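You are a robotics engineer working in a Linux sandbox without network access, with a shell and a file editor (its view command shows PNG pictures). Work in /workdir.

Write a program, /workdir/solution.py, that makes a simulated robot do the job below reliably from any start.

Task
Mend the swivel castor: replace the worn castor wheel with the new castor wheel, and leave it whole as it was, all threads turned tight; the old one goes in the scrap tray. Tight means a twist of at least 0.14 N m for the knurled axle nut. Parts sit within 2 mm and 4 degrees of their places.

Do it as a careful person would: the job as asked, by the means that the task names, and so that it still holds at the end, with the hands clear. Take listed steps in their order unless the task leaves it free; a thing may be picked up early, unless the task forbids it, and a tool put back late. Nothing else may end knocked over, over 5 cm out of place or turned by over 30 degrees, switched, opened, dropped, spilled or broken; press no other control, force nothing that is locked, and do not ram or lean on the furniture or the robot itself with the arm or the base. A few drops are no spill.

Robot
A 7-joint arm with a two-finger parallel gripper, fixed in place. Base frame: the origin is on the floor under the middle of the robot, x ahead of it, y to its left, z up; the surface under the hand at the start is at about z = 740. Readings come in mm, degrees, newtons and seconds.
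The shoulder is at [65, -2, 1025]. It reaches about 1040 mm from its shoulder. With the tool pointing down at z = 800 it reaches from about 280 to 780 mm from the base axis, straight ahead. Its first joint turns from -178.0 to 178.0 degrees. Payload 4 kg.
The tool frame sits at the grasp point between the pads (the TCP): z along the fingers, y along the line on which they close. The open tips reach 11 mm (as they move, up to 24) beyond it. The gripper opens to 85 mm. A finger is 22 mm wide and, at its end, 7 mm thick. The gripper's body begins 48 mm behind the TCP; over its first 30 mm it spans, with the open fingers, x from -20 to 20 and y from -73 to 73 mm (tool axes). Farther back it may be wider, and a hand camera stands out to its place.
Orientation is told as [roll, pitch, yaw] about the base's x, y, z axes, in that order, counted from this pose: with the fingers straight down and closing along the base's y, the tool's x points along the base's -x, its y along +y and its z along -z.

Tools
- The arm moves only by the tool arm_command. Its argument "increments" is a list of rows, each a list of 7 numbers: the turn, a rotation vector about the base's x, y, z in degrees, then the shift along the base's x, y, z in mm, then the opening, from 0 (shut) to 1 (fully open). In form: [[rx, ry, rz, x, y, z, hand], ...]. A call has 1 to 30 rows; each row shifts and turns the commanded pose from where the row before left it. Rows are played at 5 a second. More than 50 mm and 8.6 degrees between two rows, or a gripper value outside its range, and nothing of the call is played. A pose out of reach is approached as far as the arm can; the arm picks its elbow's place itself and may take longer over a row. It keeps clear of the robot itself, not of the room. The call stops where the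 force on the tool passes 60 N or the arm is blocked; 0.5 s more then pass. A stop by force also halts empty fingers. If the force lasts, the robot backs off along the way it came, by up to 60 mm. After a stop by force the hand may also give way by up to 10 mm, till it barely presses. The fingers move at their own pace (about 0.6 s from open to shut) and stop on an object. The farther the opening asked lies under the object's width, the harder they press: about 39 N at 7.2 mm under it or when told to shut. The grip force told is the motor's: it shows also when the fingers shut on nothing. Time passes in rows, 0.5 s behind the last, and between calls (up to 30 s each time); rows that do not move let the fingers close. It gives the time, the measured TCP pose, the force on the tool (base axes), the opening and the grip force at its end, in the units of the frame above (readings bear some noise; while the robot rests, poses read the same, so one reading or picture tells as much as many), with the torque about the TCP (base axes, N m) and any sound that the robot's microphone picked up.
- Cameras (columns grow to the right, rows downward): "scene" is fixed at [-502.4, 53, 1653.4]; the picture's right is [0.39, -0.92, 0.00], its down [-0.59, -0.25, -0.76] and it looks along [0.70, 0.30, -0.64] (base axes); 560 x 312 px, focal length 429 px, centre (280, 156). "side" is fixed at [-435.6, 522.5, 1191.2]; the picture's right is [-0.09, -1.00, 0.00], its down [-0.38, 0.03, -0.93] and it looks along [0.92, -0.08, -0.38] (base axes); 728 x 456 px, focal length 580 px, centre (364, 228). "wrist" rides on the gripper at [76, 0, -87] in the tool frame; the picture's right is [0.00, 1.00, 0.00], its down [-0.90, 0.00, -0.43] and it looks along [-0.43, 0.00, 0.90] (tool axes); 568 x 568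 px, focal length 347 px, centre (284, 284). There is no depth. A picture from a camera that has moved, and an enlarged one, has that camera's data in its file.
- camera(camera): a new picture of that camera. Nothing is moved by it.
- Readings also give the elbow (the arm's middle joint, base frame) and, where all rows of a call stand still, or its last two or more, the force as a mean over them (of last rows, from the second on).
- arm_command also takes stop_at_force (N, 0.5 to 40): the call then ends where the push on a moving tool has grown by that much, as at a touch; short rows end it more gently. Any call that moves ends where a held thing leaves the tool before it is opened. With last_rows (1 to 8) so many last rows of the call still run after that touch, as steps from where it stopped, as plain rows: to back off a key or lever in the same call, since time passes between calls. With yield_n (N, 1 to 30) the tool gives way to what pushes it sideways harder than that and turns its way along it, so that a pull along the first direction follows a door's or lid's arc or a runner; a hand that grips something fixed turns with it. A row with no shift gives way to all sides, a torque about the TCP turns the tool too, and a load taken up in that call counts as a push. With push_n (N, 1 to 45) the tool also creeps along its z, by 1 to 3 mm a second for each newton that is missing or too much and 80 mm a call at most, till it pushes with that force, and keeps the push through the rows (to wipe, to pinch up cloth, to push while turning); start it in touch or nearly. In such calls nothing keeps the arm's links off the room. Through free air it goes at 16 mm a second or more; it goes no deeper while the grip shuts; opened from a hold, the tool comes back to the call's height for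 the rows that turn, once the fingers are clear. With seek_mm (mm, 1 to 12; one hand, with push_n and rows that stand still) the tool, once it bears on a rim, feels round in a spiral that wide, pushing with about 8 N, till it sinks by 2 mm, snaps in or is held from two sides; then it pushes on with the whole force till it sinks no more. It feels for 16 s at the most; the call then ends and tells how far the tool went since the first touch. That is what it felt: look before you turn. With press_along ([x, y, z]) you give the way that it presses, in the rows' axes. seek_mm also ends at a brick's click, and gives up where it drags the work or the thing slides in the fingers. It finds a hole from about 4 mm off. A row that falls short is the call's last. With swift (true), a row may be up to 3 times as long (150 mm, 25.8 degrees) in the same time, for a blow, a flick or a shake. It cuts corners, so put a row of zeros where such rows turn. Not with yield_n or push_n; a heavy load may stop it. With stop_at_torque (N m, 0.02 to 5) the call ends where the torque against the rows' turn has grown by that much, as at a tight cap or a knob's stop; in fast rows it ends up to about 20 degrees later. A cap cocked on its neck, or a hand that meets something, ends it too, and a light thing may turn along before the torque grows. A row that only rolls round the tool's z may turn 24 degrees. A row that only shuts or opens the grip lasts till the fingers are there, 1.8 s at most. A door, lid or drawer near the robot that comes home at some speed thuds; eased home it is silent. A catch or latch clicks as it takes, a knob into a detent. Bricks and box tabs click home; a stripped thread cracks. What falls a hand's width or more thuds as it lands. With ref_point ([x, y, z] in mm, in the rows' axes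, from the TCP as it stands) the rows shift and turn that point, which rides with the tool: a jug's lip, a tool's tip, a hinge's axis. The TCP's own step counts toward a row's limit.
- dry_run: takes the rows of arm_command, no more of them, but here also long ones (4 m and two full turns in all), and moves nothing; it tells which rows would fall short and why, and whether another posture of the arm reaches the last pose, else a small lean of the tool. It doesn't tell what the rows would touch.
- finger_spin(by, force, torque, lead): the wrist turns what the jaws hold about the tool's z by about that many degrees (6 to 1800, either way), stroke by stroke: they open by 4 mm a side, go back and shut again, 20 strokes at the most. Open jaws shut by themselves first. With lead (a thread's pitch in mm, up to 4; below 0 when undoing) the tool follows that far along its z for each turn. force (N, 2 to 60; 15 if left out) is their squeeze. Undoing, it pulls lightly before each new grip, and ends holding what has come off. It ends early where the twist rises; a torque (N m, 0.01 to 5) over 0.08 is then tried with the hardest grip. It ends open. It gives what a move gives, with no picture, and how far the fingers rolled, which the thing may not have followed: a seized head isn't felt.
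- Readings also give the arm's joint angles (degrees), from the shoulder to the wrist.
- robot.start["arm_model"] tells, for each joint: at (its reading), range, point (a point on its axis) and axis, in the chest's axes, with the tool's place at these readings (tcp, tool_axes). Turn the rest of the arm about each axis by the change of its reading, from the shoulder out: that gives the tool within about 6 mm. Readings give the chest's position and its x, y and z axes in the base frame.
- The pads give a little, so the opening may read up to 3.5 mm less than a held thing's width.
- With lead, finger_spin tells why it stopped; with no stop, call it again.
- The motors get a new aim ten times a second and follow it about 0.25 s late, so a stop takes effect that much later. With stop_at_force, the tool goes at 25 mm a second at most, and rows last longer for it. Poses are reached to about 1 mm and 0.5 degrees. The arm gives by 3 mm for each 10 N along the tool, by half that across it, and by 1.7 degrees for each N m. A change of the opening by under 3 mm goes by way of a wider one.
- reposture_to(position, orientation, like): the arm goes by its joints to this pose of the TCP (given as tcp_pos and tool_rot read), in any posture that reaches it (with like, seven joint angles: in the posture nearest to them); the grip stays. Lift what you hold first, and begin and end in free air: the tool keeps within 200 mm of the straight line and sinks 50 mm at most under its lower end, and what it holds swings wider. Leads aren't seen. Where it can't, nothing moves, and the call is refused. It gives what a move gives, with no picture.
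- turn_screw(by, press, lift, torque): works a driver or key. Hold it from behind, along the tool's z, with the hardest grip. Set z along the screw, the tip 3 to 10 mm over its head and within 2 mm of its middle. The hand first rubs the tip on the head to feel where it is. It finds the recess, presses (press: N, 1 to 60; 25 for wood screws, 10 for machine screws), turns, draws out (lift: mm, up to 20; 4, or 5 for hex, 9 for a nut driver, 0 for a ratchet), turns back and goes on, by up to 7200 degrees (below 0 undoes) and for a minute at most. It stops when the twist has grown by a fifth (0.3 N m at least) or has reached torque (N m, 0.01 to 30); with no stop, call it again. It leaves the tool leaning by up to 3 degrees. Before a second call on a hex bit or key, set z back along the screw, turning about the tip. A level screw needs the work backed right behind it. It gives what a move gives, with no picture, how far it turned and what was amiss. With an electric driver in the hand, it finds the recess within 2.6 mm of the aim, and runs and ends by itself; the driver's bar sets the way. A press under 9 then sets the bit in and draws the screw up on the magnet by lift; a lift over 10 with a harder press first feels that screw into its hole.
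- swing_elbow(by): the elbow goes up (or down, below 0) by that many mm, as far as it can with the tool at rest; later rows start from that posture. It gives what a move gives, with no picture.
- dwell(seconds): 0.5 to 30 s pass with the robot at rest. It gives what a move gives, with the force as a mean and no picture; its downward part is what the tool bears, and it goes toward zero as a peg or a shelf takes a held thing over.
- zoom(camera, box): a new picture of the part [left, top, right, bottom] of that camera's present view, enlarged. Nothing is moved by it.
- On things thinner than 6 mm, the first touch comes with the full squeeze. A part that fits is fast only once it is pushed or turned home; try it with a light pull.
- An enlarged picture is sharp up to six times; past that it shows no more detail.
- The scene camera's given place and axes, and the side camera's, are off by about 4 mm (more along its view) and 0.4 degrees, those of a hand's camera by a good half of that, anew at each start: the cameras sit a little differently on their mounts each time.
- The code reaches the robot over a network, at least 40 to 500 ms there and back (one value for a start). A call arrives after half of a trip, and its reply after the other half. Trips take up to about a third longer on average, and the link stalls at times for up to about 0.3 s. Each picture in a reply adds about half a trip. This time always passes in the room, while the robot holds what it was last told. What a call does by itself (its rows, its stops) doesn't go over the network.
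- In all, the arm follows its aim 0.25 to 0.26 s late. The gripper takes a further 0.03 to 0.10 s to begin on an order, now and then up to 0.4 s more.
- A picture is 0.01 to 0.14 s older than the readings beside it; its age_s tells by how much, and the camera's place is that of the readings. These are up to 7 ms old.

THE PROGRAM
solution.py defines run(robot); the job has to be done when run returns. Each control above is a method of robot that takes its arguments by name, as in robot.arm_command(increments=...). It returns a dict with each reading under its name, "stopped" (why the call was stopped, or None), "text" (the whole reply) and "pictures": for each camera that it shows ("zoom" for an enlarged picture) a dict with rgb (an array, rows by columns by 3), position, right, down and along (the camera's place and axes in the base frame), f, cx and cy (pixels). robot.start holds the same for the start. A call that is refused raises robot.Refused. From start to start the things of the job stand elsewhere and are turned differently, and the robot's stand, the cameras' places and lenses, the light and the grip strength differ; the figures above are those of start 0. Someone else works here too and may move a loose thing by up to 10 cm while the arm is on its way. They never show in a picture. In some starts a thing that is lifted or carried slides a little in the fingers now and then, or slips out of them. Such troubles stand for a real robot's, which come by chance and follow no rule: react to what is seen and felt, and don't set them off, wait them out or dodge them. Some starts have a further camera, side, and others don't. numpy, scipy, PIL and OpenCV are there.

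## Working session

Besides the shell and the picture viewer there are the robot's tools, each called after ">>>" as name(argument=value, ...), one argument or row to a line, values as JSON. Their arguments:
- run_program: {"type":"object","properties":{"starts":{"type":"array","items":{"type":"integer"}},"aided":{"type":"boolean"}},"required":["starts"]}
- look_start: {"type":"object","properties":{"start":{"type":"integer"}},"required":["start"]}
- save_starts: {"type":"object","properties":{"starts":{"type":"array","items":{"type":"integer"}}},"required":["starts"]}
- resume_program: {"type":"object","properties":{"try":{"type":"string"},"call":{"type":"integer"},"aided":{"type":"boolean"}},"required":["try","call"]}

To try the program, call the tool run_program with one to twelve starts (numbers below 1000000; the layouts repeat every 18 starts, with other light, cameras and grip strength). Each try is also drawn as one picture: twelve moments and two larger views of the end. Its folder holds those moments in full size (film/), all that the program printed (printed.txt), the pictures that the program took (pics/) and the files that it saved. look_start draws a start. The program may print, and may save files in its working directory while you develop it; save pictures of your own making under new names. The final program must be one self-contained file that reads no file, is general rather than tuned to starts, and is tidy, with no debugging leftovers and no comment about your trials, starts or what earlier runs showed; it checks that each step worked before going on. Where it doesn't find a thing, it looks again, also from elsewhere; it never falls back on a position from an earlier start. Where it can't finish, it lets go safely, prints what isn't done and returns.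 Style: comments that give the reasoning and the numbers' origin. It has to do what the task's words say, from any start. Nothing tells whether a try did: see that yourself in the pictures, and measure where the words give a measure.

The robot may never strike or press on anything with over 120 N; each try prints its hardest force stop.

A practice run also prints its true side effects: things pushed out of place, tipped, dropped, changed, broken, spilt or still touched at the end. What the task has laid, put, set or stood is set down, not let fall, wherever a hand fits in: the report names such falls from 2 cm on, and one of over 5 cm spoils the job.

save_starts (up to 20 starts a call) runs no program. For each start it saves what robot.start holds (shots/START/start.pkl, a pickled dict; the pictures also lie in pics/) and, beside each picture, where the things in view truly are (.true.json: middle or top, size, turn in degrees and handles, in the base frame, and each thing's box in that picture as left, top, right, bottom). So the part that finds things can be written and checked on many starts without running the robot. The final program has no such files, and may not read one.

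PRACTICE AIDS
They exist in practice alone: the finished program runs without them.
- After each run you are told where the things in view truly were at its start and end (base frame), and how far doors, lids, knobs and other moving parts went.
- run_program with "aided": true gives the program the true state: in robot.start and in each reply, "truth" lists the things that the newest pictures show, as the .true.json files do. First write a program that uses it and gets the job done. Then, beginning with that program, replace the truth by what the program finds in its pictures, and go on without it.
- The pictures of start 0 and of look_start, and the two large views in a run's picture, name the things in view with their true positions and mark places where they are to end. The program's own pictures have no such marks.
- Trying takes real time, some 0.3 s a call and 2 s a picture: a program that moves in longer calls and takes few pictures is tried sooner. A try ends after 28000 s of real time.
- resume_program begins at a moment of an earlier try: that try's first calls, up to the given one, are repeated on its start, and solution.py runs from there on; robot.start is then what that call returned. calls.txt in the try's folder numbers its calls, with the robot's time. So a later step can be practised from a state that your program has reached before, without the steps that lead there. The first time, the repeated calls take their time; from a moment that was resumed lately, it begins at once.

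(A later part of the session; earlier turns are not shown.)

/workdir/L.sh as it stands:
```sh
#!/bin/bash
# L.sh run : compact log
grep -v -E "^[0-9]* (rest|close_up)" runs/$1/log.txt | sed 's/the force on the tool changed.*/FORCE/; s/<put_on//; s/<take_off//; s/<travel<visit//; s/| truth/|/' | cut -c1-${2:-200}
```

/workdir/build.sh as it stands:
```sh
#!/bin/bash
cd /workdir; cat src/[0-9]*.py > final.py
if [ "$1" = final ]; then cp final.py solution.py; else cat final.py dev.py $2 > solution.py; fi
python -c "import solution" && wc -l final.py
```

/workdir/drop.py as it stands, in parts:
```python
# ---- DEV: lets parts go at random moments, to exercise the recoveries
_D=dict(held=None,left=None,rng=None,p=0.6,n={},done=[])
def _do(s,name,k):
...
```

>>> run_program(
  starts=[201,202,205,210,300,302,311,315],
)

```text
start 201: the program ran to its end; ended at 932 s after 373 calls; force stops 0; side effects: none; picture: runs/028_start201/film.png
truly, at the start (base frame, mm): new castor wheel middle [665.0, 132.0, 754.0], turned 95.0 degrees; thread guard middle [730.0, 0.0, 803.0], turned -90.0 degrees; hub cap middle [730.0, 0.0, 817.0], turned -90.0 degrees; worn castor wheel middle [730.0, 0.0, 783.0], turned -90.0 degrees; castor scrap top [749.0, -172.0, 744.0], turned -97.0 degrees
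truly, at the end (base frame, mm): new castor wheel middle [730.0, 0.0, 783.0], turned 95.0 degrees; thread guard middle [730.0, 0.0, 803.0], turned -96.0 degrees; hub cap middle [730.0, 0.0, 817.0], turned -90.0 degrees; worn castor wheel middle [748.0, -168.0, 758.0], turned -90.0 degrees; castor scrap top [749.0, -172.0, 744.0], turned -97.0 degrees; scrap tray middle [749.0, -172.0, 756.0], turned -97.0 degrees; castor leaflet middle [1032.0, 18.0, 873.0], turned -86.0 degrees; purple gift box middle [730.0, 355.0, 757.0], turned -90.0 degrees
Trying to fit the axle nut: the axle nut has left the fingers.
Trying to clear the hand: the arm stopped short: stopped in row 2: the held thing left the tool; the commanded pose is now the measured one.
The nut holds 0.21 N m.
The castor is mended and the worn wheel is in the scrap tray.

start 202: the program ran to its end; ended at 951 s after 418 calls; force stops 0; side effects: none; picture: runs/028_start202/film.png
truly, at the start (base frame, mm): new castor wheel middle [476.0, 232.0, 754.0], turned -83.0 degrees; thread guard middle [580.0, 50.0, 803.0], turned -90.0 degrees; hub cap middle [580.0, 50.0, 817.0], turned -90.0 degrees; worn castor wheel middle [580.0, 50.0, 783.0], turned -90.0 degrees; castor scrap top [561.0, -136.0, 744.0], turned -94.0 degrees; scrap tray middle [561.0, -136.0, 756.0], turned -94.0 degrees
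truly, at the end (base frame, mm): new castor wheel middle [579.0, 50.0, 783.0], turned -82.0 degrees; thread guard middle [580.0, 51.0, 803.0], turned -74.0 degrees; hub cap middle [580.0, 50.0, 817.0], turned -90.0 degrees; worn castor wheel middle [562.0, -131.0, 758.0], turned -90.0 degrees; castor scrap top [562.0, -136.0, 744.0], turned -94.0 degrees; scrap tray middle [562.0, -136.0, 756.0], turned -94.0 degrees; castor leaflet middle [864.0, 106.0, 873.0], turned -89.0 degrees; purple gift box middle [580.0, 405.0, 757.0], turned -90.0 degrees
The nut holds 0.21 N m.
The castor is mended and the worn wheel is in the scrap tray.

start 205: the program ran to its end; ended at 818 s after 328 calls; force stops 0; side effects: none; picture: runs/028_start205/film.png
truly, at the start (base frame, mm): new castor wheel middle [438.0, -3.0, 754.0], turned 66.0 degrees; thread guard middle [580.0, 0.0, 803.0], turned -90.0 degrees; hub cap middle [580.0, 0.0, 817.0], turned -90.0 degrees; worn castor wheel middle [580.0, 0.0, 783.0], turned -90.0 degrees; castor scrap top [645.0, -256.0, 744.0], turned -91.0 degrees; purple gift box middle [580.0, 355.0, 757.0], turned -90.0 degrees
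truly, at the end (base frame, mm): new castor wheel middle [580.0, 0.0, 783.0], turned 141.0 degrees; thread guard middle [580.0, 1.0, 803.0], turned -90.0 degrees; hub cap middle [580.0, 0.0, 817.0], turned -89.0 degrees; worn castor wheel middle [644.0, -247.0, 758.0], turned -90.0 degrees; castor scrap top [645.0, -256.0, 744.0], turned -91.0 degrees; castor leaflet middle [875.0, -51.0, 873.0], turned -87.0 degrees; scrap tray middle [645.0, -256.0, 756.0], turned -91.0 degrees; purple gift box middle [580.0, 355.0, 757.0], turned -90.0 degrees
The nut holds 0.21 N m.
The castor is mended and the worn wheel is in the scrap tray.

start 210: the program ran to its end; ended at 847 s after 333 calls; force stops 0; side effects: none; picture: runs/028_start210/film.png
truly, at the start (base frame, mm): new castor wheel middle [642.0, 100.0, 754.0], turned 166.0 degrees; thread guard middle [680.0, -50.0, 803.0], turned -90.0 degrees; hub cap middle [680.0, -50.0, 817.0], turned -90.0 degrees; worn castor wheel middle [680.0, -50.0, 783.0], turned -90.0 degrees; castor scrap top [649.0, -251.0, 744.0], turned -100.0 degrees; scrap tray middle [649.0, -251.0, 756.0], turned -100.0 degrees
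truly, at the end (base frame, mm): new castor wheel middle [680.0, -50.0, 783.0], turned 166.0 degrees; thread guard middle [680.0, -50.0, 803.0], turned -90.0 degrees; hub cap middle [680.0, -50.0, 817.0], turned -90.0 degrees; worn castor wheel middle [651.0, -246.0, 758.0], turned -90.0 degrees; castor scrap top [649.0, -251.0, 744.0], turned -100.0 degrees; scrap tray middle [649.0, -251.0, 756.0], turned -100.0 degrees; castor leaflet middle [984.0, -31.0, 873.0], turned -89.0 degrees; purple gift box middle [680.0, 305.0, 757.0], turned -90.0 degrees
The nut holds 0.20 N m.
The castor is mended and the worn wheel is in the scrap tray.

start 300: the program ran to its end; ended at 855 s after 360 calls; force stops 0; side effects: none; picture: runs/028_start300/film.png
truly, at the start (base frame, mm): new castor wheel middle [642.0, 100.0, 754.0], turned 166.0 degrees; thread guard middle [680.0, -50.0, 803.0], turned -90.0 degrees; hub cap middle [680.0, -50.0, 817.0], turned -90.0 degrees; worn castor wheel middle [680.0, -50.0, 783.0], turned -90.0 degrees; castor scrap top [649.0, -251.0, 744.0], turned -100.0 degrees; scrap tray middle [649.0, -251.0, 756.0], turned -100.0 degrees
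truly, at the end (base frame, mm): new castor wheel middle [680.0, -50.0, 783.0], turned 165.0 degrees; thread guard middle [681.0, -49.0, 803.0], turned -90.0 degrees; hub cap middle [680.0, -50.0, 817.0], turned -31.0 degrees; worn castor wheel middle [650.0, -246.0, 758.0], turned -90.0 degrees; castor scrap top [648.0, -251.0, 744.0], turned -100.0 degrees; scrap tray middle [648.0, -251.0, 756.0], turned -100.0 degrees; castor leaflet middle [984.0, -31.0, 873.0], turned -89.0 degrees; purple gift box middle [680.0, 305.0, 757.0], turned -90.0 degrees
The nut holds 0.23 N m.
The castor is mended and the worn wheel is in the scrap tray.

start 302: the program ran to its end; ended at 996 s after 389 calls; force stops 0; side effects: none; picture: runs/028_start302/film.png
truly, at the start (base frame, mm): new castor wheel middle [643.0, 105.0, 754.0], turned 49.0 degrees; thread guard middle [630.0, -50.0, 803.0], turned -90.0 degrees; hub cap middle [630.0, -50.0, 817.0], turned -90.0 degrees; worn castor wheel middle [630.0, -50.0, 783.0], turned -90.0 degrees; castor scrap top [682.0, -250.0, 744.0], turned -65.0 degrees
truly, at the end (base frame, mm): new castor wheel middle [630.0, -50.0, 783.0], turned 49.0 degrees; thread guard middle [630.0, -50.0, 803.0], turned -89.0 degrees; hub cap middle [630.0, -50.0, 817.0], turned -60.0 degrees; worn castor wheel middle [680.0, -245.0, 758.0], turned -90.0 degrees; castor scrap top [682.0, -250.0, 744.0], turned -65.0 degrees; scrap tray middle [682.0, -250.0, 756.0], turned -65.0 degrees; castor leaflet middle [926.0, -16.0, 873.0], turned -88.0 degrees; purple gift box middle [630.0, 305.0, 757.0], turned -90.0 degrees
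The nut holds 0.21 N m.
The castor is mended and the worn wheel is in the scrap tray.

start 311: the program ran to its end; ended at 843 s after 344 calls; force stops 0; side effects: none; picture: runs/028_start311/film.png
truly, at the start (base frame, mm): new castor wheel middle [501.0, 125.0, 754.0], turned -60.0 degrees; thread guard middle [580.0, 0.0, 803.0], turned -90.0 degrees; hub cap middle [580.0, 0.0, 817.0], turned -90.0 degrees; worn castor wheel middle [580.0, 0.0, 783.0], turned -90.0 degrees; castor scrap top [678.0, -230.0, 744.0], turned -104.0 degrees
truly, at the end (base frame, mm): new castor wheel middle [580.0, -1.0, 783.0], turned -60.0 degrees; thread guard middle [581.0, 0.0, 803.0], turned -90.0 degrees; hub cap middle [580.0, 0.0, 817.0], turned -90.0 degrees; worn castor wheel middle [676.0, -224.0, 758.0], turned -90.0 degrees; castor scrap top [677.0, -229.0, 744.0], turned -104.0 degrees; castor leaflet middle [844.0, 126.0, 873.0], turned -93.0 degrees; scrap tray middle [677.0, -229.0, 756.0], turned -104.0 degrees; purple gift box middle [580.0, 355.0, 757.0], turned -90.0 degrees
The nut holds 0.22 N m.
The castor is mended and the worn wheel is in the scrap tray.

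start 315: the program ran to its end; ended at 868 s after 388 calls; force stops 0; side effects: none; picture: runs/028_start315/film.png
truly, at the start (base frame, mm): new castor wheel middle [568.0, 202.0, 754.0], turned -103.0 degrees; thread guard middle [580.0, 50.0, 803.0], turned -90.0 degrees; hub cap middle [580.0, 50.0, 817.0], turned -90.0 degrees; worn castor wheel middle [580.0, 50.0, 783.0], turned -90.0 degrees; castor scrap top [638.0, -133.0, 744.0], turned -96.0 degrees; scrap tray middle [638.0, -133.0, 756.0], turned -96.0 degrees
truly, at the end (base frame, mm): new castor wheel middle [580.0, 50.0, 783.0], turned -100.0 degrees; thread guard middle [580.0, 49.0, 803.0], turned -90.0 degrees; hub cap middle [580.0, 50.0, 817.0], turned -90.0 degrees; worn castor wheel middle [638.0, -128.0, 758.0], turned -90.0 degrees; castor scrap top [638.0, -133.0, 744.0], turned -96.0 degrees; scrap tray middle [638.0, -133.0, 756.0], turned -96.0 degrees; castor leaflet middle [882.0, 62.0, 873.0], turned -94.0 degrees; purple gift box middle [580.0, 405.0, 757.0], turned -90.0 degrees
Trying to fit the axle nut: the axle nut has left the fingers.
Trying to clear the hand: the arm stopped short: stopped in row 2: the held thing left the tool; the commanded pose is now the measured one.
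The nut holds 0.22 N m.
The castor is mended and the worn wheel is in the scrap tray.
```

View /workdir/runs/028_start201/film.png

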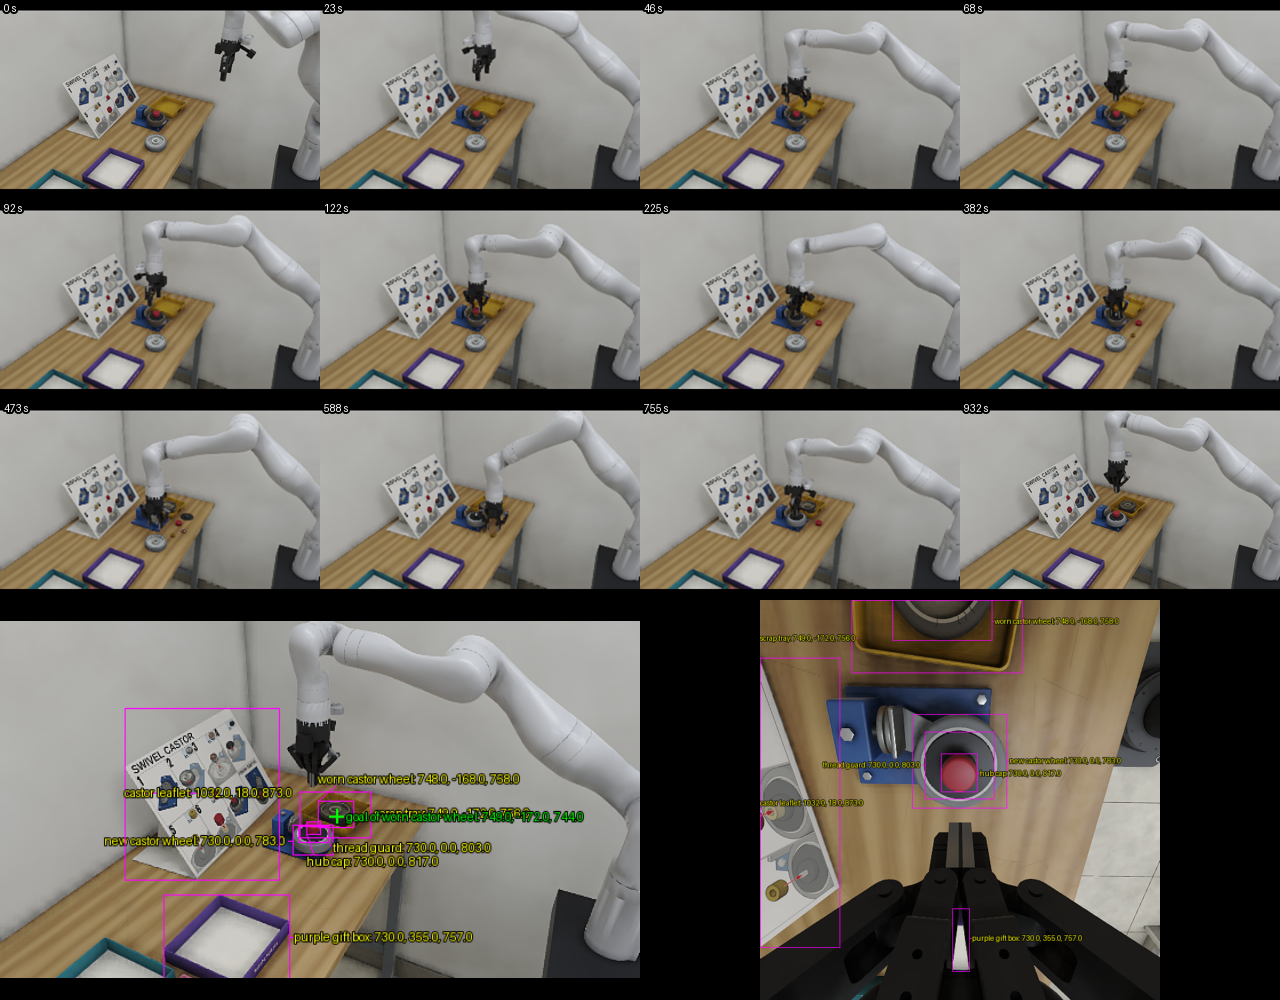

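```bash
cd /workdir && rm -rf src_v2 && cp -r src src_v2 && ./L.sh 025_start207 220 | grep -B8 -A40 "left the fingers" | cut -c1-230
```

```text
106 move<settle<pick 146.9 [579.9, 49.8, 834.3] [0.3, 0.2, 96.3] F [0.0, 0.1, -0.7] Tz 0.01 w 40.2 0.0 j7 -74.0 E [333  89] 
107 spin<unscrew<pick 209.4 [579.8, 50.3, 837.9] [-0.4, -0.4, 25.8] F [0.05, 0.04, 0.05] Tz 0.01 w 34.1 0.0 j7 166.8 E [ 358 -130] ['fingers rolled: -830.0', 'strokes: 5']
108 spin<unscrew<pick 277.8 [579.5, 50.0, 840.8] [0.4, -0.6, 25.7] F [-0.07, 0.21, -0.14] Tz 0.01 w 34.1 0.0 j7 167.5 E [ 357 -133] ['fingers rolled: -720.0', 'strokes: 5']
109 spin<unscrew<pick 343.3 [579.7, 49.3, 848.9] [0.6, -0.1, 25.5] F [-0.7, -0.3, -0.2] Tz 0.02 w 21.9 43.8 j7 168.2 E [ 356 -130] ['fingers rolled: -720.0', 'strokes: 5', 'stopped: it has come off its thread and is stil
110 jaws<seize<pick 344.6 [579.7, 49.3, 848.9] [0.6, -0.1, 25.5] F [0.19, -0.32, -0.11] Tz -0.01 w 21.9 43.7 j7 168.2 E [ 356 -130] 
111 move<pick 351.2 [579.2, 49.6, 851.5] [0.0, 0.5, 151.2] F [-0.5, 0.5, 0.0] Tz -0.03 w 21.9 43.5 j7 -28.6 E [326  45] 
112 move<pick 353.3 [579.2, 49.8, 851.9] [0.0, 0.0, 96.4] F [-0.2, 0.3, -0.7] Tz 0.02 w 21.9 43.3 j7 -74.1 E [322  85] 
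113 move<carry<set_down 355.7 [491.0, 123.5, 839.8] [-0.1, 0.0, 96.3] F [0.1, -0.3, -0.2] Tz -0.03 w 0.0 32.4 j7 -82.7 E [266 119] ['stopped in row 9: the held thing left the tool; the commanded pose is now the measured 
PRINT Trying to take off the axle nut: the axle nut has left the fingers.
116 move<rise<back_off 359.1 [492.2, 121.1, 897.3] [-0.2, 0.0, 96.4] F [-0.4, -0.5, -0.8] Tz -0.01 w 0.0 32.0 j7 -85.1 E [236 108] 
117 move<rise<circle<search<locate 360.0 [491.5, 121.9, 909.6] [-0.2, 0.0, 96.3] F [0.0, -0.1, 0.0] Tz 0.0 w 0.0 32.4 j7 -85.8 E [230 104] 
118 move<circle<search<locate 361.6 [578.8, 52.8, 1029.2] [0.0, 0.2, 75.5] F [-0.8, -0.7, -0.7] Tz 0.02 w 84.9 0.0 j7 -97.6 E [269  83] 
121 picture<search<locate camera {'camera': 'wrist'}
122 move<circle<search<locate 367.7 [579.6, 49.5, 1029.2] [-0.1, 0.0, -174.6] F [1.3, 0.6, -1.0] Tz -0.03 w 84.9 0.0 j7 2.8 E [268  30] 
125 picture<search<locate camera {'camera': 'wrist'}
126 move<circle<search<locate 373.7 [579.0, 50.3, 1029.5] [0.1, -0.1, -64.3] F [0.3, 0.4, -0.3] Tz -0.02 w 84.9 0.1 j7 103.2 E [278 -21] 
129 picture<search<locate camera {'camera': 'wrist'}
130 move<circle<examine<search<locate 377.7 [485.9, 99.7, 919.4] [-0.1, -0.1, -56.6] F [0.4, 0.8, 0.3] Tz 0.01 w 84.9 0.1 j7 100.5 E [246  -9] 
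134 move<circle<examine<search<locate 383.9 [485.7, 100.0, 919.6] [-0.1, 0.2, -166.9] F [1.0, 0.4, -0.1] Tz -0.04 w 84.9 0.1 j7 3.2 E [228  50] 
137 move<circle<examine<search<locate 388.7 [485.9, 100.9, 919.4] [0.1, 0.0, 83.0] F [-0.6, -0.5, -0.8] Tz 0.01 w 84.9 0.1 j7 -92.8 E [221 113] 
138 raise_elbow<move<circle<examine<search<locate 390.0 [486.3, 100.5, 919.7] [0.1, 0.0, 83.2] F [0.5, -0.3, 0.8] Tz 0.01 w 84.9 0.0 j7 -97.6 E [224  92] ['out of reach, approached as far as the arm can: row 1']
      fallen axle nut sup 0.84 [484.86  96.48 751.57] tilt 90 | [485.0, 96.0, 752.0] 90 3s
      grip False [484.77  96.48 765.33] z [ 0.01  0.   -1.  ] x [ 1.   -0.02  0.01] lean 0 w 22 cost 37.1 crowd 0.0
      grip False [490.09 129.89 764.07] z [ 0.14 -0.56 -0.82] x [ 0.2  -0.8   0.57] lean 35 w 22 cost 63.9 crowd 0.0
142 move<travel<retrieve<locate 398.2 [485.2, 96.7, 881.1] [0.1, 0.0, 178.8] F [-0.7, -0.1, 0.5] Tz 0.02 w 40.4 0.0 j7 -13.9 E [255  42] 
143 move<lean<travel<retrieve<locate 399.1 [484.8, 96.4, 881.1] [-0.2, 0.5, 178.6] F [-0.2, 0.7, -0.7] Tz 0.0 w 40.4 0.0 j7 -13.8 E [250  39] 
144 move<approach<retrieve<locate 403.6 [484.7, 96.1, 790.1] [-0.2, 0.5, 178.6] F [0.3, 0.5, -0.5] Tz -0.03 w 40.4 0.1 j7 -13.6 E [312  49] 
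145 move<approach<retrieve<locate 405.2 [484.7, 97.3, 765.0] [-0.2, 0.4, 178.6] F [-0.7, -0.3, -0.3] Tz 0.02 w 40.4 0.1 j7 -13.7 E [328  57] 
146 jaws<seize<retrieve<locate 406.7 [484.7, 97.0, 765.1] [-0.2, 0.5, 178.6] F [0.24, 0.0, 0.13] Tz -0.01 w 22.3 44.1 j7 -13.7 E [328  57] 
147 move<retrieve<locate 409.4 [485.4, 96.1, 810.3] [-0.2, 0.5, 178.6] F [-0.3, 0.3, 0.5] Tz -0.02 w 22.3 44.0 j7 -13.6 E [298  46] 
148 move<rise<travel<retrieve<locate 410.5 [484.4, 95.9, 882.5] [-0.2, 0.5, 178.6] F [0.0, -0.5, -0.6] Tz 0.0 w 22.3 43.1 j7 -13.7 E [253  39] 
149 move<travel<retrieve<locate 413.1 [489.9, 130.3, 880.5] [0.1, 0.1, 104.2] F [-0.3, 0.0, 0.3] Tz 0.0 w 22.3 43.4 j7 -81.1 E [248  98] 
150 move<lean<travel<retrieve<locate 414.2 [489.8, 130.7, 881.5] [0.2, 11.4, 104.1] F [-0.3, 0.6, 0.1] Tz 0.04 w 22.3 43.8 j7 -93.7 E [232 146] 
151 move<lean<travel<retrieve<locate 415.3 [489.7, 131.3, 881.9] [0.3, 23.3, 103.9] F [1.1, 0.0, -0.4] Tz -0.01 w 22.3 43.7 j7 -104.6 E [219 198] 
152 raise_elbow<move<lean<travel<retrieve<locate 416.5 [489.6, 131.2, 881.9] [0.3, 23.1, 103.9] F [-0.2, -0.5, 0.6] Tz -0.04 w 22.3 44.2 j7 -109.1 E [230 179] ['out of reach, approached as far as the arm can: row 1']
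153 move<lean<travel<retrieve<locate 417.6 [490.5, 130.5, 881.3] [0.0, 35.1, 104.1] F [0.1, -0.9, -0.5] Tz 0.03 w 22.3 43.8 j7 -117.7 E [221 228] 
154 raise_elbow<move<lean<travel<retrieve<locate 418.7 [490.4, 130.6, 881.3] [0.0, 35.0, 104.1] F [-0.4, -0.4, -0.4] Tz 0.05 w 22.3 43.8 j7 -122.0 E [232 211] ['out of reach, approached as far as the arm can: row 1']
155 move<retrieve<locate 424.0 [489.6, 131.0, 768.4] [0.0, 35.0, 104.2] F [-0.1, 0.8, -1.2] Tz 0.0 w 22.3 43.9 j7 -127.8 E [274 260] 
156 move<retrieve<locate 425.4 [489.0, 131.0, 766.0] [0.0, 35.0, 104.2] F [-0.9, 0.8, 0.8] Tz -0.01 w 22.3 44.2 j7 -127.9 E [273 262] ["stopped in row 4: FORCE
157 jaws<retrieve<locate 426.9 [489.8, 130.0, 765.8] [0.0, 35.0, 104.2] F [0.16, 0.12, 0.07] Tz 0.01 w 40.0 0.1 j7 -127.8 E [272 259] 
158 move<retrieve<locate 428.7 [485.8, 144.2, 790.7] [0.0, 34.9, 104.2] F [-0.2, 0.0, 0.9] Tz 0.01 w 40.0 0.0 j7 -127.1 E [263 258] 
159 move<rise<circle<search<locate 430.6 [484.8, 144.0, 910.9] [0.0, 34.9, 104.2] F [0.7, -1.1, 0.4] Tz -0.01 w 40.0 0.1 j7 -120.3 E [217 208] 
160 move<lean<rise<circle<search<locate 431.8 [486.2, 144.4, 911.0] [0.1, 23.3, 103.9] F [0.8, -1.0, -1.0] Tz 0.0 w 40.0 0.1 j7 -112.4 E [221 164] 
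161 move<lean<rise<circle<search<locate 432.9 [486.2, 144.6, 911.4] [0.3, 12.0, 104.1] F [0.3, -0.1, 0.3] Tz 0.01 w 40.0 0.1 j7 -102.0 E [228 121] 
162 move<lean<rise<circle<search<locate 433.9 [485.2, 144.2, 910.5] [0.0, 0.3, 104.2] F [-0.9, -0.5, -0.3] Tz -0.01 w 40.0 0.1 j7 -89.3 E [234  82] 
163 move<circle<search<locate 435.6 [582.5, 50.6, 1033.3] [-0.1, 0.0, 75.6] F [0.3, -0.2, -0.2] Tz 0.01 w 85.1 0.1 j7 -102.3 E [271  56] 
166 picture<search<locate camera {'camera': 'wrist'}
167 move<circle<search<locate 441.6 [580.0, 50.2, 1030.5] [0.4, 0.0, -174.7] F [0.0, -0.7, 1.3] Tz -0.02 w 85.1 0.1 j7 -2.1 E [271   6] 
169 picture<search<locate camera {'camera': 'wrist'}
```

```bash
cd /workdir && sed -i "s/p=0.6,n={}/p=0.35,range=(0,90),n={}/" drop.py && ./build.sh dev drop.py
```

```text
1402 final.py
```

>>> run_program(
  starts=[100,101,102,103,104,105,106,107,108,109],
  aided=true,
)

```text
start 100: the program ran to its end; ended at 1323 s after 626 calls; force stops 0; side effects: none; picture: runs/029_start100/film.png
truly, at the start (base frame, mm): new castor wheel middle [226.0, 527.0, 754.0], turned 110.0 degrees; thread guard middle [410.0, 481.0, 803.0], turned -45.0 degrees; hub cap middle [410.0, 481.0, 817.0], turned -45.0 degrees; worn castor wheel middle [410.0, 481.0, 783.0], turned -45.0 degrees; castor scrap top [615.0, 363.0, 744.0], turned -54.0 degrees
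truly, at the end (base frame, mm): new castor wheel middle [410.0, 481.0, 783.0], turned 110.0 degrees; thread guard middle [411.0, 480.0, 803.0], turned -45.0 degrees; knurled axle nut middle [410.0, 481.0, 814.0], turned 134.0 degrees; hub cap middle [410.0, 481.0, 817.0], turned -117.0 degrees; worn castor wheel middle [610.0, 365.0, 758.0], turned -16.0 degrees; castor scrap top [615.0, 362.0, 744.0], turned -54.0 degrees; scrap tray middle [615.0, 362.0, 756.0], turned -54.0 degrees; castor leaflet middle [684.0, 633.0, 873.0], turned -51.0 degrees; purple gift box middle [159.0, 732.0, 757.0], turned -45.0 degrees
DROP put the worn wheel in the scrap tray r 70 z [732.0, 802.0] tilt 18
The nut holds 0.25 N m.
DROP fit the hub cap r 90 z [740.0, 757.0] tilt 180
DONE
calls 622 clock 1322.9 grip 24.6

start 101: the program ran to its end; ended at 1135 s after 499 calls; force stops 0; side effects: none; picture: runs/029_start101/film.png
truly, at the start (base frame, mm): new castor wheel middle [619.0, 137.0, 754.0], turned 28.0 degrees; thread guard middle [630.0, 0.0, 803.0], turned -90.0 degrees; hub cap middle [630.0, 0.0, 817.0], turned -90.0 degrees; worn castor wheel middle [630.0, 0.0, 783.0], turned -90.0 degrees; castor scrap top [659.0, -221.0, 744.0], turned -102.0 degrees; purple gift box middle [630.0, 355.0, 757.0], turned -90.0 degrees
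truly, at the end (base frame, mm): new castor wheel middle [630.0, 0.0, 783.0], turned 18.0 degrees; thread guard middle [630.0, 0.0, 803.0], turned -51.0 degrees; knurled axle nut middle [630.0, 0.0, 814.0], turned -99.0 degrees; hub cap middle [630.0, 0.0, 817.0], turned -95.0 degrees; worn castor wheel middle [660.0, -216.0, 758.0], turned -89.0 degrees; castor scrap top [659.0, -221.0, 744.0], turned -102.0 degrees; castor leaflet middle [906.0, -2.0, 873.0], turned -91.0 degrees; scrap tray middle [659.0, -221.0, 756.0], turned -102.0 degrees; purple gift box middle [630.0, 355.0, 757.0], turned -90.0 degrees
DROP take off the thread guard r 41 z [785.0, 820.0] tilt 15
The nut holds 0.22 N m.
DROP fit the hub cap r 62 z [740.0, 757.0] tilt 0
DONE
calls 495 clock 1135.0 grip 36.5

start 102: the program ran to its end; ended at 2619 s after 1440 calls; force stops 0; side effects: none; picture: runs/029_start102/film.png
truly, at the start (base frame, mm): new castor wheel middle [642.0, 100.0, 754.0], turned 166.0 degrees; thread guard middle [680.0, -50.0, 803.0], turned -90.0 degrees; hub cap middle [680.0, -50.0, 817.0], turned -90.0 degrees; worn castor wheel middle [680.0, -50.0, 783.0], turned -90.0 degrees; castor scrap top [648.0, -251.0, 744.0], turned -101.0 degrees; scrap tray middle [648.0, -251.0, 756.0], turned -101.0 degrees
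truly, at the end (base frame, mm): new castor wheel middle [679.0, -50.0, 783.0], turned 165.0 degrees; wheel bearing middle [680.0, -50.0, 798.0], turned 168.0 degrees; thread guard middle [584.0, 27.0, 745.0], turned 2.0 degrees; knurled axle nut middle [586.0, -114.0, 746.0], turned 70.0 degrees; hub cap middle [722.0, 60.0, 749.0], turned -45.0 degrees; worn castor wheel middle [650.0, -246.0, 758.0], turned -90.0 degrees; castor scrap top [649.0, -251.0, 744.0], turned -101.0 degrees; scrap tray middle [649.0, -251.0, 756.0], turned -101.0 degrees; purple gift box middle [680.0, 305.0, 757.0], turned -90.0 degrees; castor leaflet middle [991.0, -31.0, 873.0], turned -89.0 degrees
DROP take off the hub cap r 112 z [740.0, 757.0] tilt 180
the hand met something.
DROP take off the bearing r 126 z [740.0, 753.0] tilt 0
the jaws shut to 0 mm, which is not the bearing.
DROP put the worn wheel in the scrap tray r 0 z [769.0, 797.0] tilt 0
DROP fit the thread guard r 174 z [740.0, 750.0] tilt 180
the hand met something.
the arm stopped short: out of reach.
the thread guard doesn't stand where it can be gripped.
Not done: fit the thread guard; fit the axle 
calls 1432 clock 2619.2 grip 33.5

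start 103: the program ran to its end; ended at 1155 s after 561 calls; force stops 0; side effects: none; picture: runs/029_start103/film.png
truly, at the start (base frame, mm): new castor wheel middle [612.0, 202.0, 754.0], turned -72.0 degrees; thread guard middle [630.0, 50.0, 803.0], turned -90.0 degrees; hub cap middle [630.0, 50.0, 817.0], turned -90.0 degrees; worn castor wheel middle [630.0, 50.0, 783.0], turned -90.0 degrees; castor scrap top [728.0, -164.0, 744.0], turned -73.0 degrees; scrap tray middle [728.0, -164.0, 756.0], turned -73.0 degrees
truly, at the end (base frame, mm): new castor wheel middle [630.0, 51.0, 783.0], turned -72.0 degrees; thread guard middle [630.0, 49.0, 803.0], turned -90.0 degrees; knurled axle nut middle [630.0, 50.0, 814.0], turned 86.0 degrees; hub cap middle [630.0, 50.0, 817.0], turned -82.0 degrees; worn castor wheel middle [726.0, -158.0, 758.0], turned -81.0 degrees; castor scrap top [728.0, -164.0, 744.0], turned -73.0 degrees; scrap tray middle [728.0, -164.0, 756.0], turned -73.0 degrees; castor leaflet middle [943.0, 80.0, 873.0], turned -92.0 degrees; purple gift box middle [630.0, 405.0, 757.0], turned -90.0 degrees
DROP take off the hub cap r 134 z [740.0, 757.0] tilt 0
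DROP put the worn wheel in the scrap tray r 1 z [769.0, 797.0] tilt 0
The nut holds 0.23 N m.
DROP fit the hub cap r 77 z [740.0, 757.0] tilt 0
the hand met something.
DONE
calls 555 clock 1155.0 grip 30.5

start 104: the program ran to its end; ended at 1503 s after 753 calls; force stops 0; side effects: none; picture: runs/029_start104/film.png
truly, at the start (base frame, mm): new castor wheel middle [643.0, 105.0, 754.0], turned 49.0 degrees; thread guard middle [630.0, -50.0, 803.0], turned -90.0 degrees; hub cap middle [630.0, -50.0, 817.0], turned -90.0 degrees; worn castor wheel middle [630.0, -50.0, 783.0], turned -90.0 degrees; castor scrap top [682.0, -250.0, 744.0], turned -65.0 degrees
truly, at the end (base frame, mm): new castor wheel middle [630.0, -50.0, 783.0], turned 42.0 degrees; wheel bearing middle [473.0, 123.0, 747.0], turned -114.0 degrees; thread guard middle [725.0, 43.0, 745.0], turned -90.0 degrees; knurled axle nut middle [542.0, 24.0, 746.0], turned 99.0 degrees; hub cap middle [516.0, -130.0, 749.0], turned -47.0 degrees; worn castor wheel middle [680.0, -244.0, 758.0], turned -86.0 degrees; purple gift box middle [630.0, 305.0, 757.0], turned -90.0 degrees; pink gift box middle [558.0, 505.0, 757.0], turned -90.0 degrees
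DROP take off the bearing r 28 z [791.0, 812.0] tilt 14
DROP fit the bearing r 135 z [740.0, 753.0] tilt 180
the jaws shut to 0 mm, which is not the bearing.
the hand met something.
the bearing has left the fingers.
Not done: fit the bearing; fit the thread gua
calls 749 clock 1502.6 grip 39.5

start 105: the program ran to its end; ended at 1155 s after 589 calls; force stops 0; side effects: none; picture: runs/029_start105/film.png
truly, at the start (base frame, mm): new castor wheel middle [589.0, 210.0, 754.0], turned 6.0 degrees; thread guard middle [630.0, 50.0, 803.0], turned -90.0 degrees; hub cap middle [630.0, 50.0, 817.0], turned -90.0 degrees; worn castor wheel middle [630.0, 50.0, 783.0], turned -90.0 degrees; castor scrap top [692.0, -189.0, 744.0], turned -93.0 degrees
truly, at the end (base frame, mm): new castor wheel middle [630.0, 51.0, 783.0], turned 11.0 degrees; thread guard middle [629.0, 50.0, 803.0], turned -87.0 degrees; knurled axle nut middle [630.0, 50.0, 814.0], turned -93.0 degrees; hub cap middle [565.0, -3.0, 749.0], turned -93.0 degrees; worn castor wheel middle [692.0, -181.0, 758.0], turned -93.0 degrees; castor scrap top [692.0, -189.0, 744.0], turned -93.0 degrees; scrap tray middle [692.0, -189.0, 756.0], turned -93.0 degrees; castor leaflet middle [877.0, 156.0, 873.0], turned -87.0 degrees
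DROP fit the thread guard r 85 z [740.0, 750.0] tilt 0
The nut holds 0.20 N m.
DROP fit the hub cap r 84 z [740.0, 758.0] tilt 0
the hub cap has moved.
Not done: fit the hub cap.
calls 585 clock 1154.5 grip 33.6

start 106: the program ran to its end; ended at 1404 s after 682 calls; force stops 0; side effects: none; picture: runs/029_start106/film.png
truly, at the start (base frame, mm): new castor wheel middle [551.0, 188.0, 754.0], turned 110.0 degrees; thread guard middle [580.0, 50.0, 803.0], turned -90.0 degrees; hub cap middle [580.0, 50.0, 817.0], turned -90.0 degrees; worn castor wheel middle [580.0, 50.0, 783.0], turned -90.0 degrees; castor scrap top [609.0, -152.0, 744.0], turned -111.0 degrees
truly, at the end (base frame, mm): new castor wheel middle [580.0, 50.0, 783.0], turned 110.0 degrees; wheel bearing middle [447.0, -81.0, 747.0], turned -120.0 degrees; thread guard middle [480.0, 110.0, 745.0], turned -118.0 degrees; knurled axle nut middle [644.0, 145.0, 746.0], turned 141.0 degrees; hub cap middle [492.0, -22.0, 749.0], turned -91.0 degrees; worn castor wheel middle [610.0, -148.0, 758.0], turned -91.0 degrees; castor scrap top [609.0, -152.0, 744.0], turned -111.0 degrees; scrap tray middle [609.0, -152.0, 756.0], turned -111.0 degrees
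DROP take off the thread guard r 41 z [785.0, 820.0] tilt 15
the arm stopped short: stopped in row 2: the held thing left the tool;
the bearing has left the fingers.
the jaws shut to 0 mm, which is not the bearing.
the hand met something.
the jaws shut to 25 mm, which is not the bearing.
Not done: fit the bearing; fit the thread gua
calls 680 clock 1403.5 grip 22.5

start 107: the program ran to its end; ended at 1828 s after 1034 calls; force stops 0; side effects: none; picture: runs/029_start107/film.png
truly, at the start (base frame, mm): new castor wheel middle [520.0, 66.0, 754.0], turned -115.0 degrees; thread guard middle [630.0, -50.0, 803.0], turned -90.0 degrees; hub cap middle [630.0, -50.0, 817.0], turned -90.0 degrees; worn castor wheel middle [630.0, -50.0, 783.0], turned -90.0 degrees; castor scrap top [610.0, -261.0, 744.0], turned -102.0 degrees; purple gift box middle [630.0, 305.0, 757.0], turned -90.0 degrees
truly, at the end (base frame, mm): new castor wheel middle [630.0, -50.0, 783.0], turned -115.0 degrees; wheel bearing middle [629.0, -22.0, 799.0], turned 1.0 degrees; thread guard middle [514.0, -37.0, 745.0], turned -90.0 degrees; knurled axle nut middle [541.0, -122.0, 746.0], turned -82.0 degrees; hub cap middle [658.0, 60.0, 749.0], turned -90.0 degrees; worn castor wheel middle [612.0, -256.0, 758.0], turned -90.0 degrees; castor scrap top [610.0, -261.0, 744.0], turned -102.0 degrees; purple gift box middle [630.0, 305.0, 757.0], turned -90.0 degrees; pink gift box middle [558.0, 505.0, 757.0], turned -90.0 degrees
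DROP take off the bearing r 0 z [792.0, 805.0] tilt 0
DROP fit the bearing r 28 z [783.0, 814.0] tilt 90
the jaws shut to 0 mm, which is not the bearing.
Not done: fit the bearing; fit the thread gua
calls 1030 clock 1828.2 grip 39.4

start 108: the program ran to its end; ended at 977 s after 436 calls; force stops 0; side effects: none; picture: runs/029_start108/film.png
truly, at the start (base frame, mm): new castor wheel middle [143.0, 557.0, 754.0], turned -125.0 degrees; thread guard middle [300.0, 480.0, 803.0], turned 0.0 degrees; hub cap middle [300.0, 480.0, 817.0], turned 0.0 degrees; worn castor wheel middle [300.0, 480.0, 783.0], turned 0.0 degrees; castor scrap top [507.0, 436.0, 744.0], turned 19.0 degrees; purple gift box middle [-55.0, 480.0, 757.0], turned 0.0 degrees; pink gift box middle [-255.0, 408.0, 757.0], turned 0.0 degrees
truly, at the end (base frame, mm): new castor wheel middle [300.0, 480.0, 783.0], turned -58.0 degrees; wheel bearing middle [300.0, 480.0, 798.0], turned -3.0 degrees; thread guard middle [300.0, 480.0, 803.0], turned 0.0 degrees; knurled axle nut middle [300.0, 480.0, 814.0], turned -34.0 degrees; hub cap middle [300.0, 480.0, 817.0], turned 32.0 degrees; worn castor wheel middle [501.0, 438.0, 758.0], turned 0.0 degrees; scrap tray middle [507.0, 436.0, 756.0], turned 19.0 degrees; castor leaflet middle [407.0, 777.0, 873.0], turned 2.0 degrees; purple gift box middle [-55.0, 480.0, 757.0], turned 0.0 degrees
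DROP fit the new wheel r 147 z [740.0, 768.0] tilt 180
The nut holds 0.22 N m.
DONE
calls 434 clock 976.6 grip 40.6

start 109: the program ran to its end; ended at 213 s after 151 calls; force stops 0; side effects: none; picture: runs/029_start109/film.png
truly, at the start (base frame, mm): new castor wheel middle [690.0, 96.0, 754.0], turned -31.0 degrees; thread guard middle [680.0, -50.0, 803.0], turned -90.0 degrees; hub cap middle [680.0, -50.0, 817.0], turned -90.0 degrees; worn castor wheel middle [680.0, -50.0, 783.0], turned -90.0 degrees; castor scrap top [723.0, -284.0, 744.0], turned -105.0 degrees
truly, at the end (base frame, mm): new castor wheel middle [690.0, 96.0, 754.0], turned -31.0 degrees; thread guard middle [680.0, -50.0, 803.0], turned -90.0 degrees; knurled axle nut middle [680.0, -50.0, 814.0], turned -90.0 degrees; hub cap middle [616.0, -197.0, 749.0], turned 51.0 degrees; worn castor wheel middle [680.0, -50.0, 783.0], turned -90.0 degrees; castor scrap top [723.0, -284.0, 744.0], turned -105.0 degrees; scrap tray middle [723.0, -284.0, 756.0], turned -105.0 degrees; castor leaflet middle [973.0, 21.0, 873.0], turned -86.0 degrees
DROP take off the hub cap r 238 z [740.0, 757.0] tilt 180
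the arm stopped short: stopped in row 2: the arm was blocked; the comm
the hub cap came to rest 13 mm off its height.
Not done: take off the hub cap; take off the 
calls 149 clock 212.9 grip 24.2
```

```bash
cd /workdir; cat > K.sh <<'E'
#!/bin/bash
# K.sh run : only key events
./L.sh $1 400 | grep -v -E "circle<|picture<|raise_elbow|lean<|travel<|settle<|move<rise" | sed -E 's/<locate//; s/ Tz [-0-9.]+//; s/ j7 [-0-9.]+ E \[[^]]*\]//; s/stopped in row [0-9]+: //; s/; the commanded pose.*//' | cut -c1-${2:-170}
E
chmod +x K.sh; ./K.sh 029_start109 | sed -n '/DROP/,$p' | head -70
```

```text
PRINT DROP take off the hub cap r 238 z [740.0, 757.0] tilt 180
82 move<carry<set_down 116.0 [591.6, -120.0, 853.8] [0.3, 0.1, -94.4] F [-0.05, -0.13, 0.12] w 0.1 17.2 ['stopped: the held thing left the tool']
PRINT Trying to take off the hub cap: the hub cap has left the fingers.
      fallen hub cap sup 0.91 [ 482.48 -181.2   747.89] tilt 179 | [482.0, -182.0, 749.0] 180 2s
      grip False [ 493.67 -179.48  763.43] z [-0.7  -0.11 -0.7 ] x [ 0.69  0.12 -0.71] lean 45 w 34 cost 110.3 crowd 0.0
      grip False [ 590.31 -139.28  766.22] z [ 0.08  0.82 -0.57] x [0.06 0.57 0.82] lean 55 w 34 cost 92.5 crowd 0.0
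115 move<approach<retrieve 165.8 [511.6, -176.9, 782.6] [-0.6, -45.4, -170.4] F [-0.5, -0.2, 0.0] w 49.9 0.0 
116 move<approach<retrieve 167.5 [492.9, -179.4, 763.5] [-0.6, -45.4, -170.5] F [0.3, 0.1, -0.1] w 49.9 0.1 
117 jaws<seize<retrieve 168.9 [493.8, -179.4, 764.0] [-0.2, -45.4, -170.6] F [-0.21, -1.03, 1.73] w 34.1 23.8 
118 move<retrieve 171.2 [511.8, -176.2, 801.5] [-0.4, -45.4, -170.6] F [0.0, -0.1, -0.1] w 34.1 23.7 
PRINT Trying to take off the hub cap: the arm stopped short: the arm was blocked
132 move<carry<set_down<back_off 188.6 [592.7, -126.8, 803.9] [0.8, -0.3, -94.1] F [-0.2, 0.5, -0.3] w 34.1 23.4 ['the forearm leant on something, up to 17 N', 'hardest p
      sight hub cap (3, 4, 5) no sup 0.00 [ 591.35 -125.86  798.51] tilt 7.9 | [593.0, -124.0, 785.0] [762.0, 808.0] 135
      sight hub cap (8, 10, 30) no sup 0.00 [ 598.31 -110.3   809.56] tilt 31.6 | [593.0, -124.0, 785.0] [762.0, 808.0] 135
136 move<set_down<back_off 193.4 [592.5, -121.8, 777.5] [0.7, -0.3, -94.1] F [-0.9, -0.1, 1.2] w 34.1 23.8 ['hardest press of base, trunk or arm so far: 59 N', 'stops so 
PRINT Trying to clear the hand: the hub cap came to rest 13 mm off its height.
137 move<carry<set_down<back_off 196.4 [592.1, 20.8, 803.3] [0.0, 0.1, -94.2] F [-0.3, -0.2, 0.6] w 34.1 23.6 ['hardest press of base, trunk or arm so far: 59 N', 'stops 
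      sight hub cap (3, 4, 5) no sup 0.00 [590.19  18.24 794.96] tilt 3.1 | [592.0, 23.0, 784.0] [761.0, 807.0] 135
      sight hub cap (8, 10, 30) no sup 0.32 [588.81   7.05 767.14] tilt 18.0 | [592.0, 23.0, 784.0] [761.0, 807.0] 135
141 move<set_down<back_off 200.9 [591.3, 22.5, 777.6] [-0.1, 0.1, -94.2] F [0.5, -0.8, 0.8] w 34.1 24.0 ['hardest press of base, trunk or arm so far: 59 N', 'stops so far
PRINT Trying to clear the hand: the hub cap came to rest 13 mm off its height.
142 move<carry<set_down<back_off 204.5 [613.8, -210.6, 802.1] [0.1, -0.1, -94.5] F [-0.3, -0.3, 0.5] w 34.1 23.9 ['hardest press of base, trunk or arm so far: 59 N', 'sto
      sight hub cap (3, 4, 5) no sup 0.00 [ 615.82 -214.19  790.14] tilt 2.9 | [614.0, -208.0, 783.0] [760.0, 806.0] 135
      sight hub cap (8, 10, 30) no sup 0.47 [ 627.25 -170.06  837.52] tilt 29.2 | [614.0, -208.0, 783.0] [760.0, 806.0] 135
146 move<set_down<back_off 209.0 [614.0, -206.7, 777.7] [0.1, 0.0, -94.5] F [0.7, 0.0, 0.2] w 34.1 23.6 ['hardest press of base, trunk or arm so far: 59 N', 'stops so far
PRINT Trying to clear the hand: the hub cap came to rest 13 mm off its height.
147 move<let_go 210.0 [613.9, -206.6, 777.7] [0.1, 0.0, -94.5] F [-0.6, 1.1, 1.1] w 34.1 24.0 ['hardest press of base, trunk or arm so far: 59 N', 'stops so far: 1', "FOR
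148 jaws<release<let_go 211.4 [613.9, -206.6, 777.7] [0.1, 0.0, -94.5] F [-0.13, 0.11, 0.15] w 50.1 0.0 ['hardest press of base, trunk or arm so far: 59 N', 'stops so far
PRINT Not done: take off the hub cap; take off the axle nut; take off the thread guard; take off the bearing; put the worn wheel in the scrap tray; fit the new wheel; fit
```

```bash
cd /workdir && ./K.sh 029_start106 | sed -n '/bearing has left/,$p' | grep -E "PRINT|fallen|grip |seize|sight" | head -60
```

```text
PRINT Trying to fit the bearing: the bearing has left the fingers.
      fallen bearing sup 0.57 [655.19 321.35 750.8 ] tilt 105 | [454.0, -85.0, 747.0] 180 3s
      grip False [649.12 307.45 768.21] z [ 0.25  0.69 -0.68] x [ 0.1  -0.72 -0.69] lean 47 w 26 cost 95.4 crowd 10.0
      grip False [574.16 176.12 765.39] z [ 0.45 -0.46 -0.77] x [ 0.54 -0.54  0.64] lean 40 w 26 cost 28.9 crowd 0.0
389 jaws<seize<retrieve 887.9 [648.8, 307.3, 769.2] [-20.2, -43.6, 98.0] F [-0.04, 0.0, -0.2] w 0.0 17.2 
390 jaws<seize<retrieve 889.6 [648.8, 307.3, 769.3] [-20.2, -43.6, 98.0] F [0.0, -0.05, -0.04] w 41.5 0.2 
PRINT Trying to fit the bearing: the jaws shut to 0 mm, which is not the bearing.
      fallen bearing sup 0.57 [655.08 329.9  762.33] tilt 110 | [454.0, -85.0, 747.0] 180 3s
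      grip False [651.78 312.   776.96] z [ 0.2   0.51 -0.84] x [ 0.14 -0.86 -0.49] lean 33 w 26 cost 144.0 crowd 26.5
      grip False [579.62 169.53 773.28] z [ 0.49 -0.41 -0.77] x [ 0.59 -0.49  0.64] lean 40 w 26 cost 48.9 crowd 0.0
424 jaws<seize<retrieve 947.6 [652.1, 312.4, 776.7] [-16.0, -29.7, 99.3] F [-0.05, 0.14, -0.12] w 0.3 17.8 
425 jaws<seize<retrieve 949.4 [652.1, 312.4, 776.7] [-16.0, -29.7, 99.3] F [0.17, 0.17, -0.01] w 41.6 0.1 
PRINT Trying to fit the bearing: the jaws shut to 0 mm, which is not the bearing.
      fallen bearing sup 0.38 [504.8  -28.37 758.47] tilt 87 | [454.0, -85.0, 747.0] 180 4s
      fallen bearing sup 0.58 [668.3  397.69 754.67] tilt 80 | [454.0, -85.0, 747.0] 180 3s
      grip False [676.19 393.97 771.2 ] z [-0.01  0.25 -0.97] x [1.   0.08 0.01] lean 15 w 26 cost 995.4 crowd 315.0
      grip False [582.1  167.49 769.45] z [ 0.49 -0.42 -0.77] x [ 0.58 -0.5   0.64] lean 40 w 26 cost 48.9 crowd 0.0
PRINT Trying to fit the bearing: the hand met something.
      fallen bearing sup 0.46 [504.49 -27.81 756.15] tilt 89 | [454.0, -85.0, 747.0] 180 3s
      fallen bearing sup 0.67 [508.4  361.96 748.31] tilt 52 | [454.0, -85.0, 747.0] 180 4s
      grip False [492.13 362.6  767.04] z [ 0.79  0.03 -0.61] x [-0.58 -0.28 -0.76] lean 52 w 26 cost 464.1 crowd 135.0
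      grip False [588.27 168.66 770.73] z [ 0.  0. -1.] x [-0.46 -0.89  0.  ] lean 0 w 26 cost 0.9 crowd 0.0
PRINT Trying to fit the bearing: the hand met something.
      fallen bearing sup 0.40 [505.04 -24.99 754.14] tilt 90 | [454.0, -85.0, 747.0] 180 5s
      fallen bearing sup 0.47 [804.26 -64.95 752.5 ] tilt 92 | [454.0, -85.0, 747.0] 180 5s
      fallen bearing sup 0.80 [454.26 -84.98 746.  ] tilt 179 | [454.0, -85.0, 747.0] 180 4s
      grip False [459.47 -87.97 771.33] z [-0.42  0.24 -0.88] x [ 0.77 -0.43 -0.48] lean 29 w 20 cost 128.5 crowd 1.8
      grip False [570.63 179.18 769.16] z [ 0.46 -0.45 -0.77] x [ 0.55 -0.53  0.64] lean 40 w 20 cost 118.3 crowd 0.0
575 jaws<seize<retrieve 1218.5 [462.3, -89.5, 775.6] [-0.1, -28.4, 150.8] F [1.61, -0.7, 6.25] w 0.0 11.8 
576 jaws<seize<retrieve 1220.4 [462.4, -89.5, 775.8] [-0.1, -28.4, 150.9] F [0.19, 0.11, 0.05] w 36.8 0.1 
PRINT Trying to fit the bearing: the jaws shut to 0 mm, which is not the bearing.
      fallen bearing sup 0.55 [655.19 329.19 750.92] tilt 67 | [447.0, -80.0, 747.0] 180 3s
      fallen bearing sup 0.63 [505.84 374.   757.44] tilt 125 | [447.0, -80.0, 747.0] 180 4s
      grip False [485.95 373.24 774.4 ] z [ 0.59 -0.04 -0.81] x [0.78 0.3  0.55] lean 36 w 20 cost 443.1 crowd 100.3
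      grip False [571.63 177.76 771.48] z [ 0.42 -0.39 -0.82] x [ 0.6  -0.56  0.57] lean 35 w 20 cost 133.2 crowd 0.0
PRINT Trying to fit the bearing: the hand met something.
      fallen bearing sup 0.40 [503.9  -23.95 751.41] tilt 86 | [447.0, -80.0, 747.0] 180 3s
      fallen bearing sup 0.44 [808.39 -65.61 753.42] tilt 91 | [447.0, -80.0, 747.0] 180 4s
      fallen bearing sup 0.82 [447.56 -80.1  746.21] tilt 179 | [447.0, -80.0, 747.0] 180 3s
      grip False [452.09 -75.6  771.45] z [-0.35 -0.35 -0.87] x [ 0.6   0.63 -0.49] lean 30 w 20 cost 128.8 crowd 1.8
      grip False [570.52 179.06 769.16] z [ 0.46 -0.45 -0.77] x [ 0.55 -0.53  0.64] lean 40 w 20 cost 119.8 crowd 0.0
675 jaws<seize<retrieve 1396.4 [451.8, -75.9, 771.1] [-0.4, -29.6, -134.0] F [-0.13, 0.02, 0.08] w 25.2 21.5 
676 jaws<seize<retrieve 1397.9 [451.8, -75.8, 771.1] [-0.4, -29.6, -134.0] F [0.13, 0.13, 0.26] w 35.9 0.0 
PRINT Trying to fit the bearing: the jaws shut to 25 mm, which is not the bearing.
PRINT Not done: fit the bearing; fit the thread guard; fit the axle nut; fit the hub cap.
```

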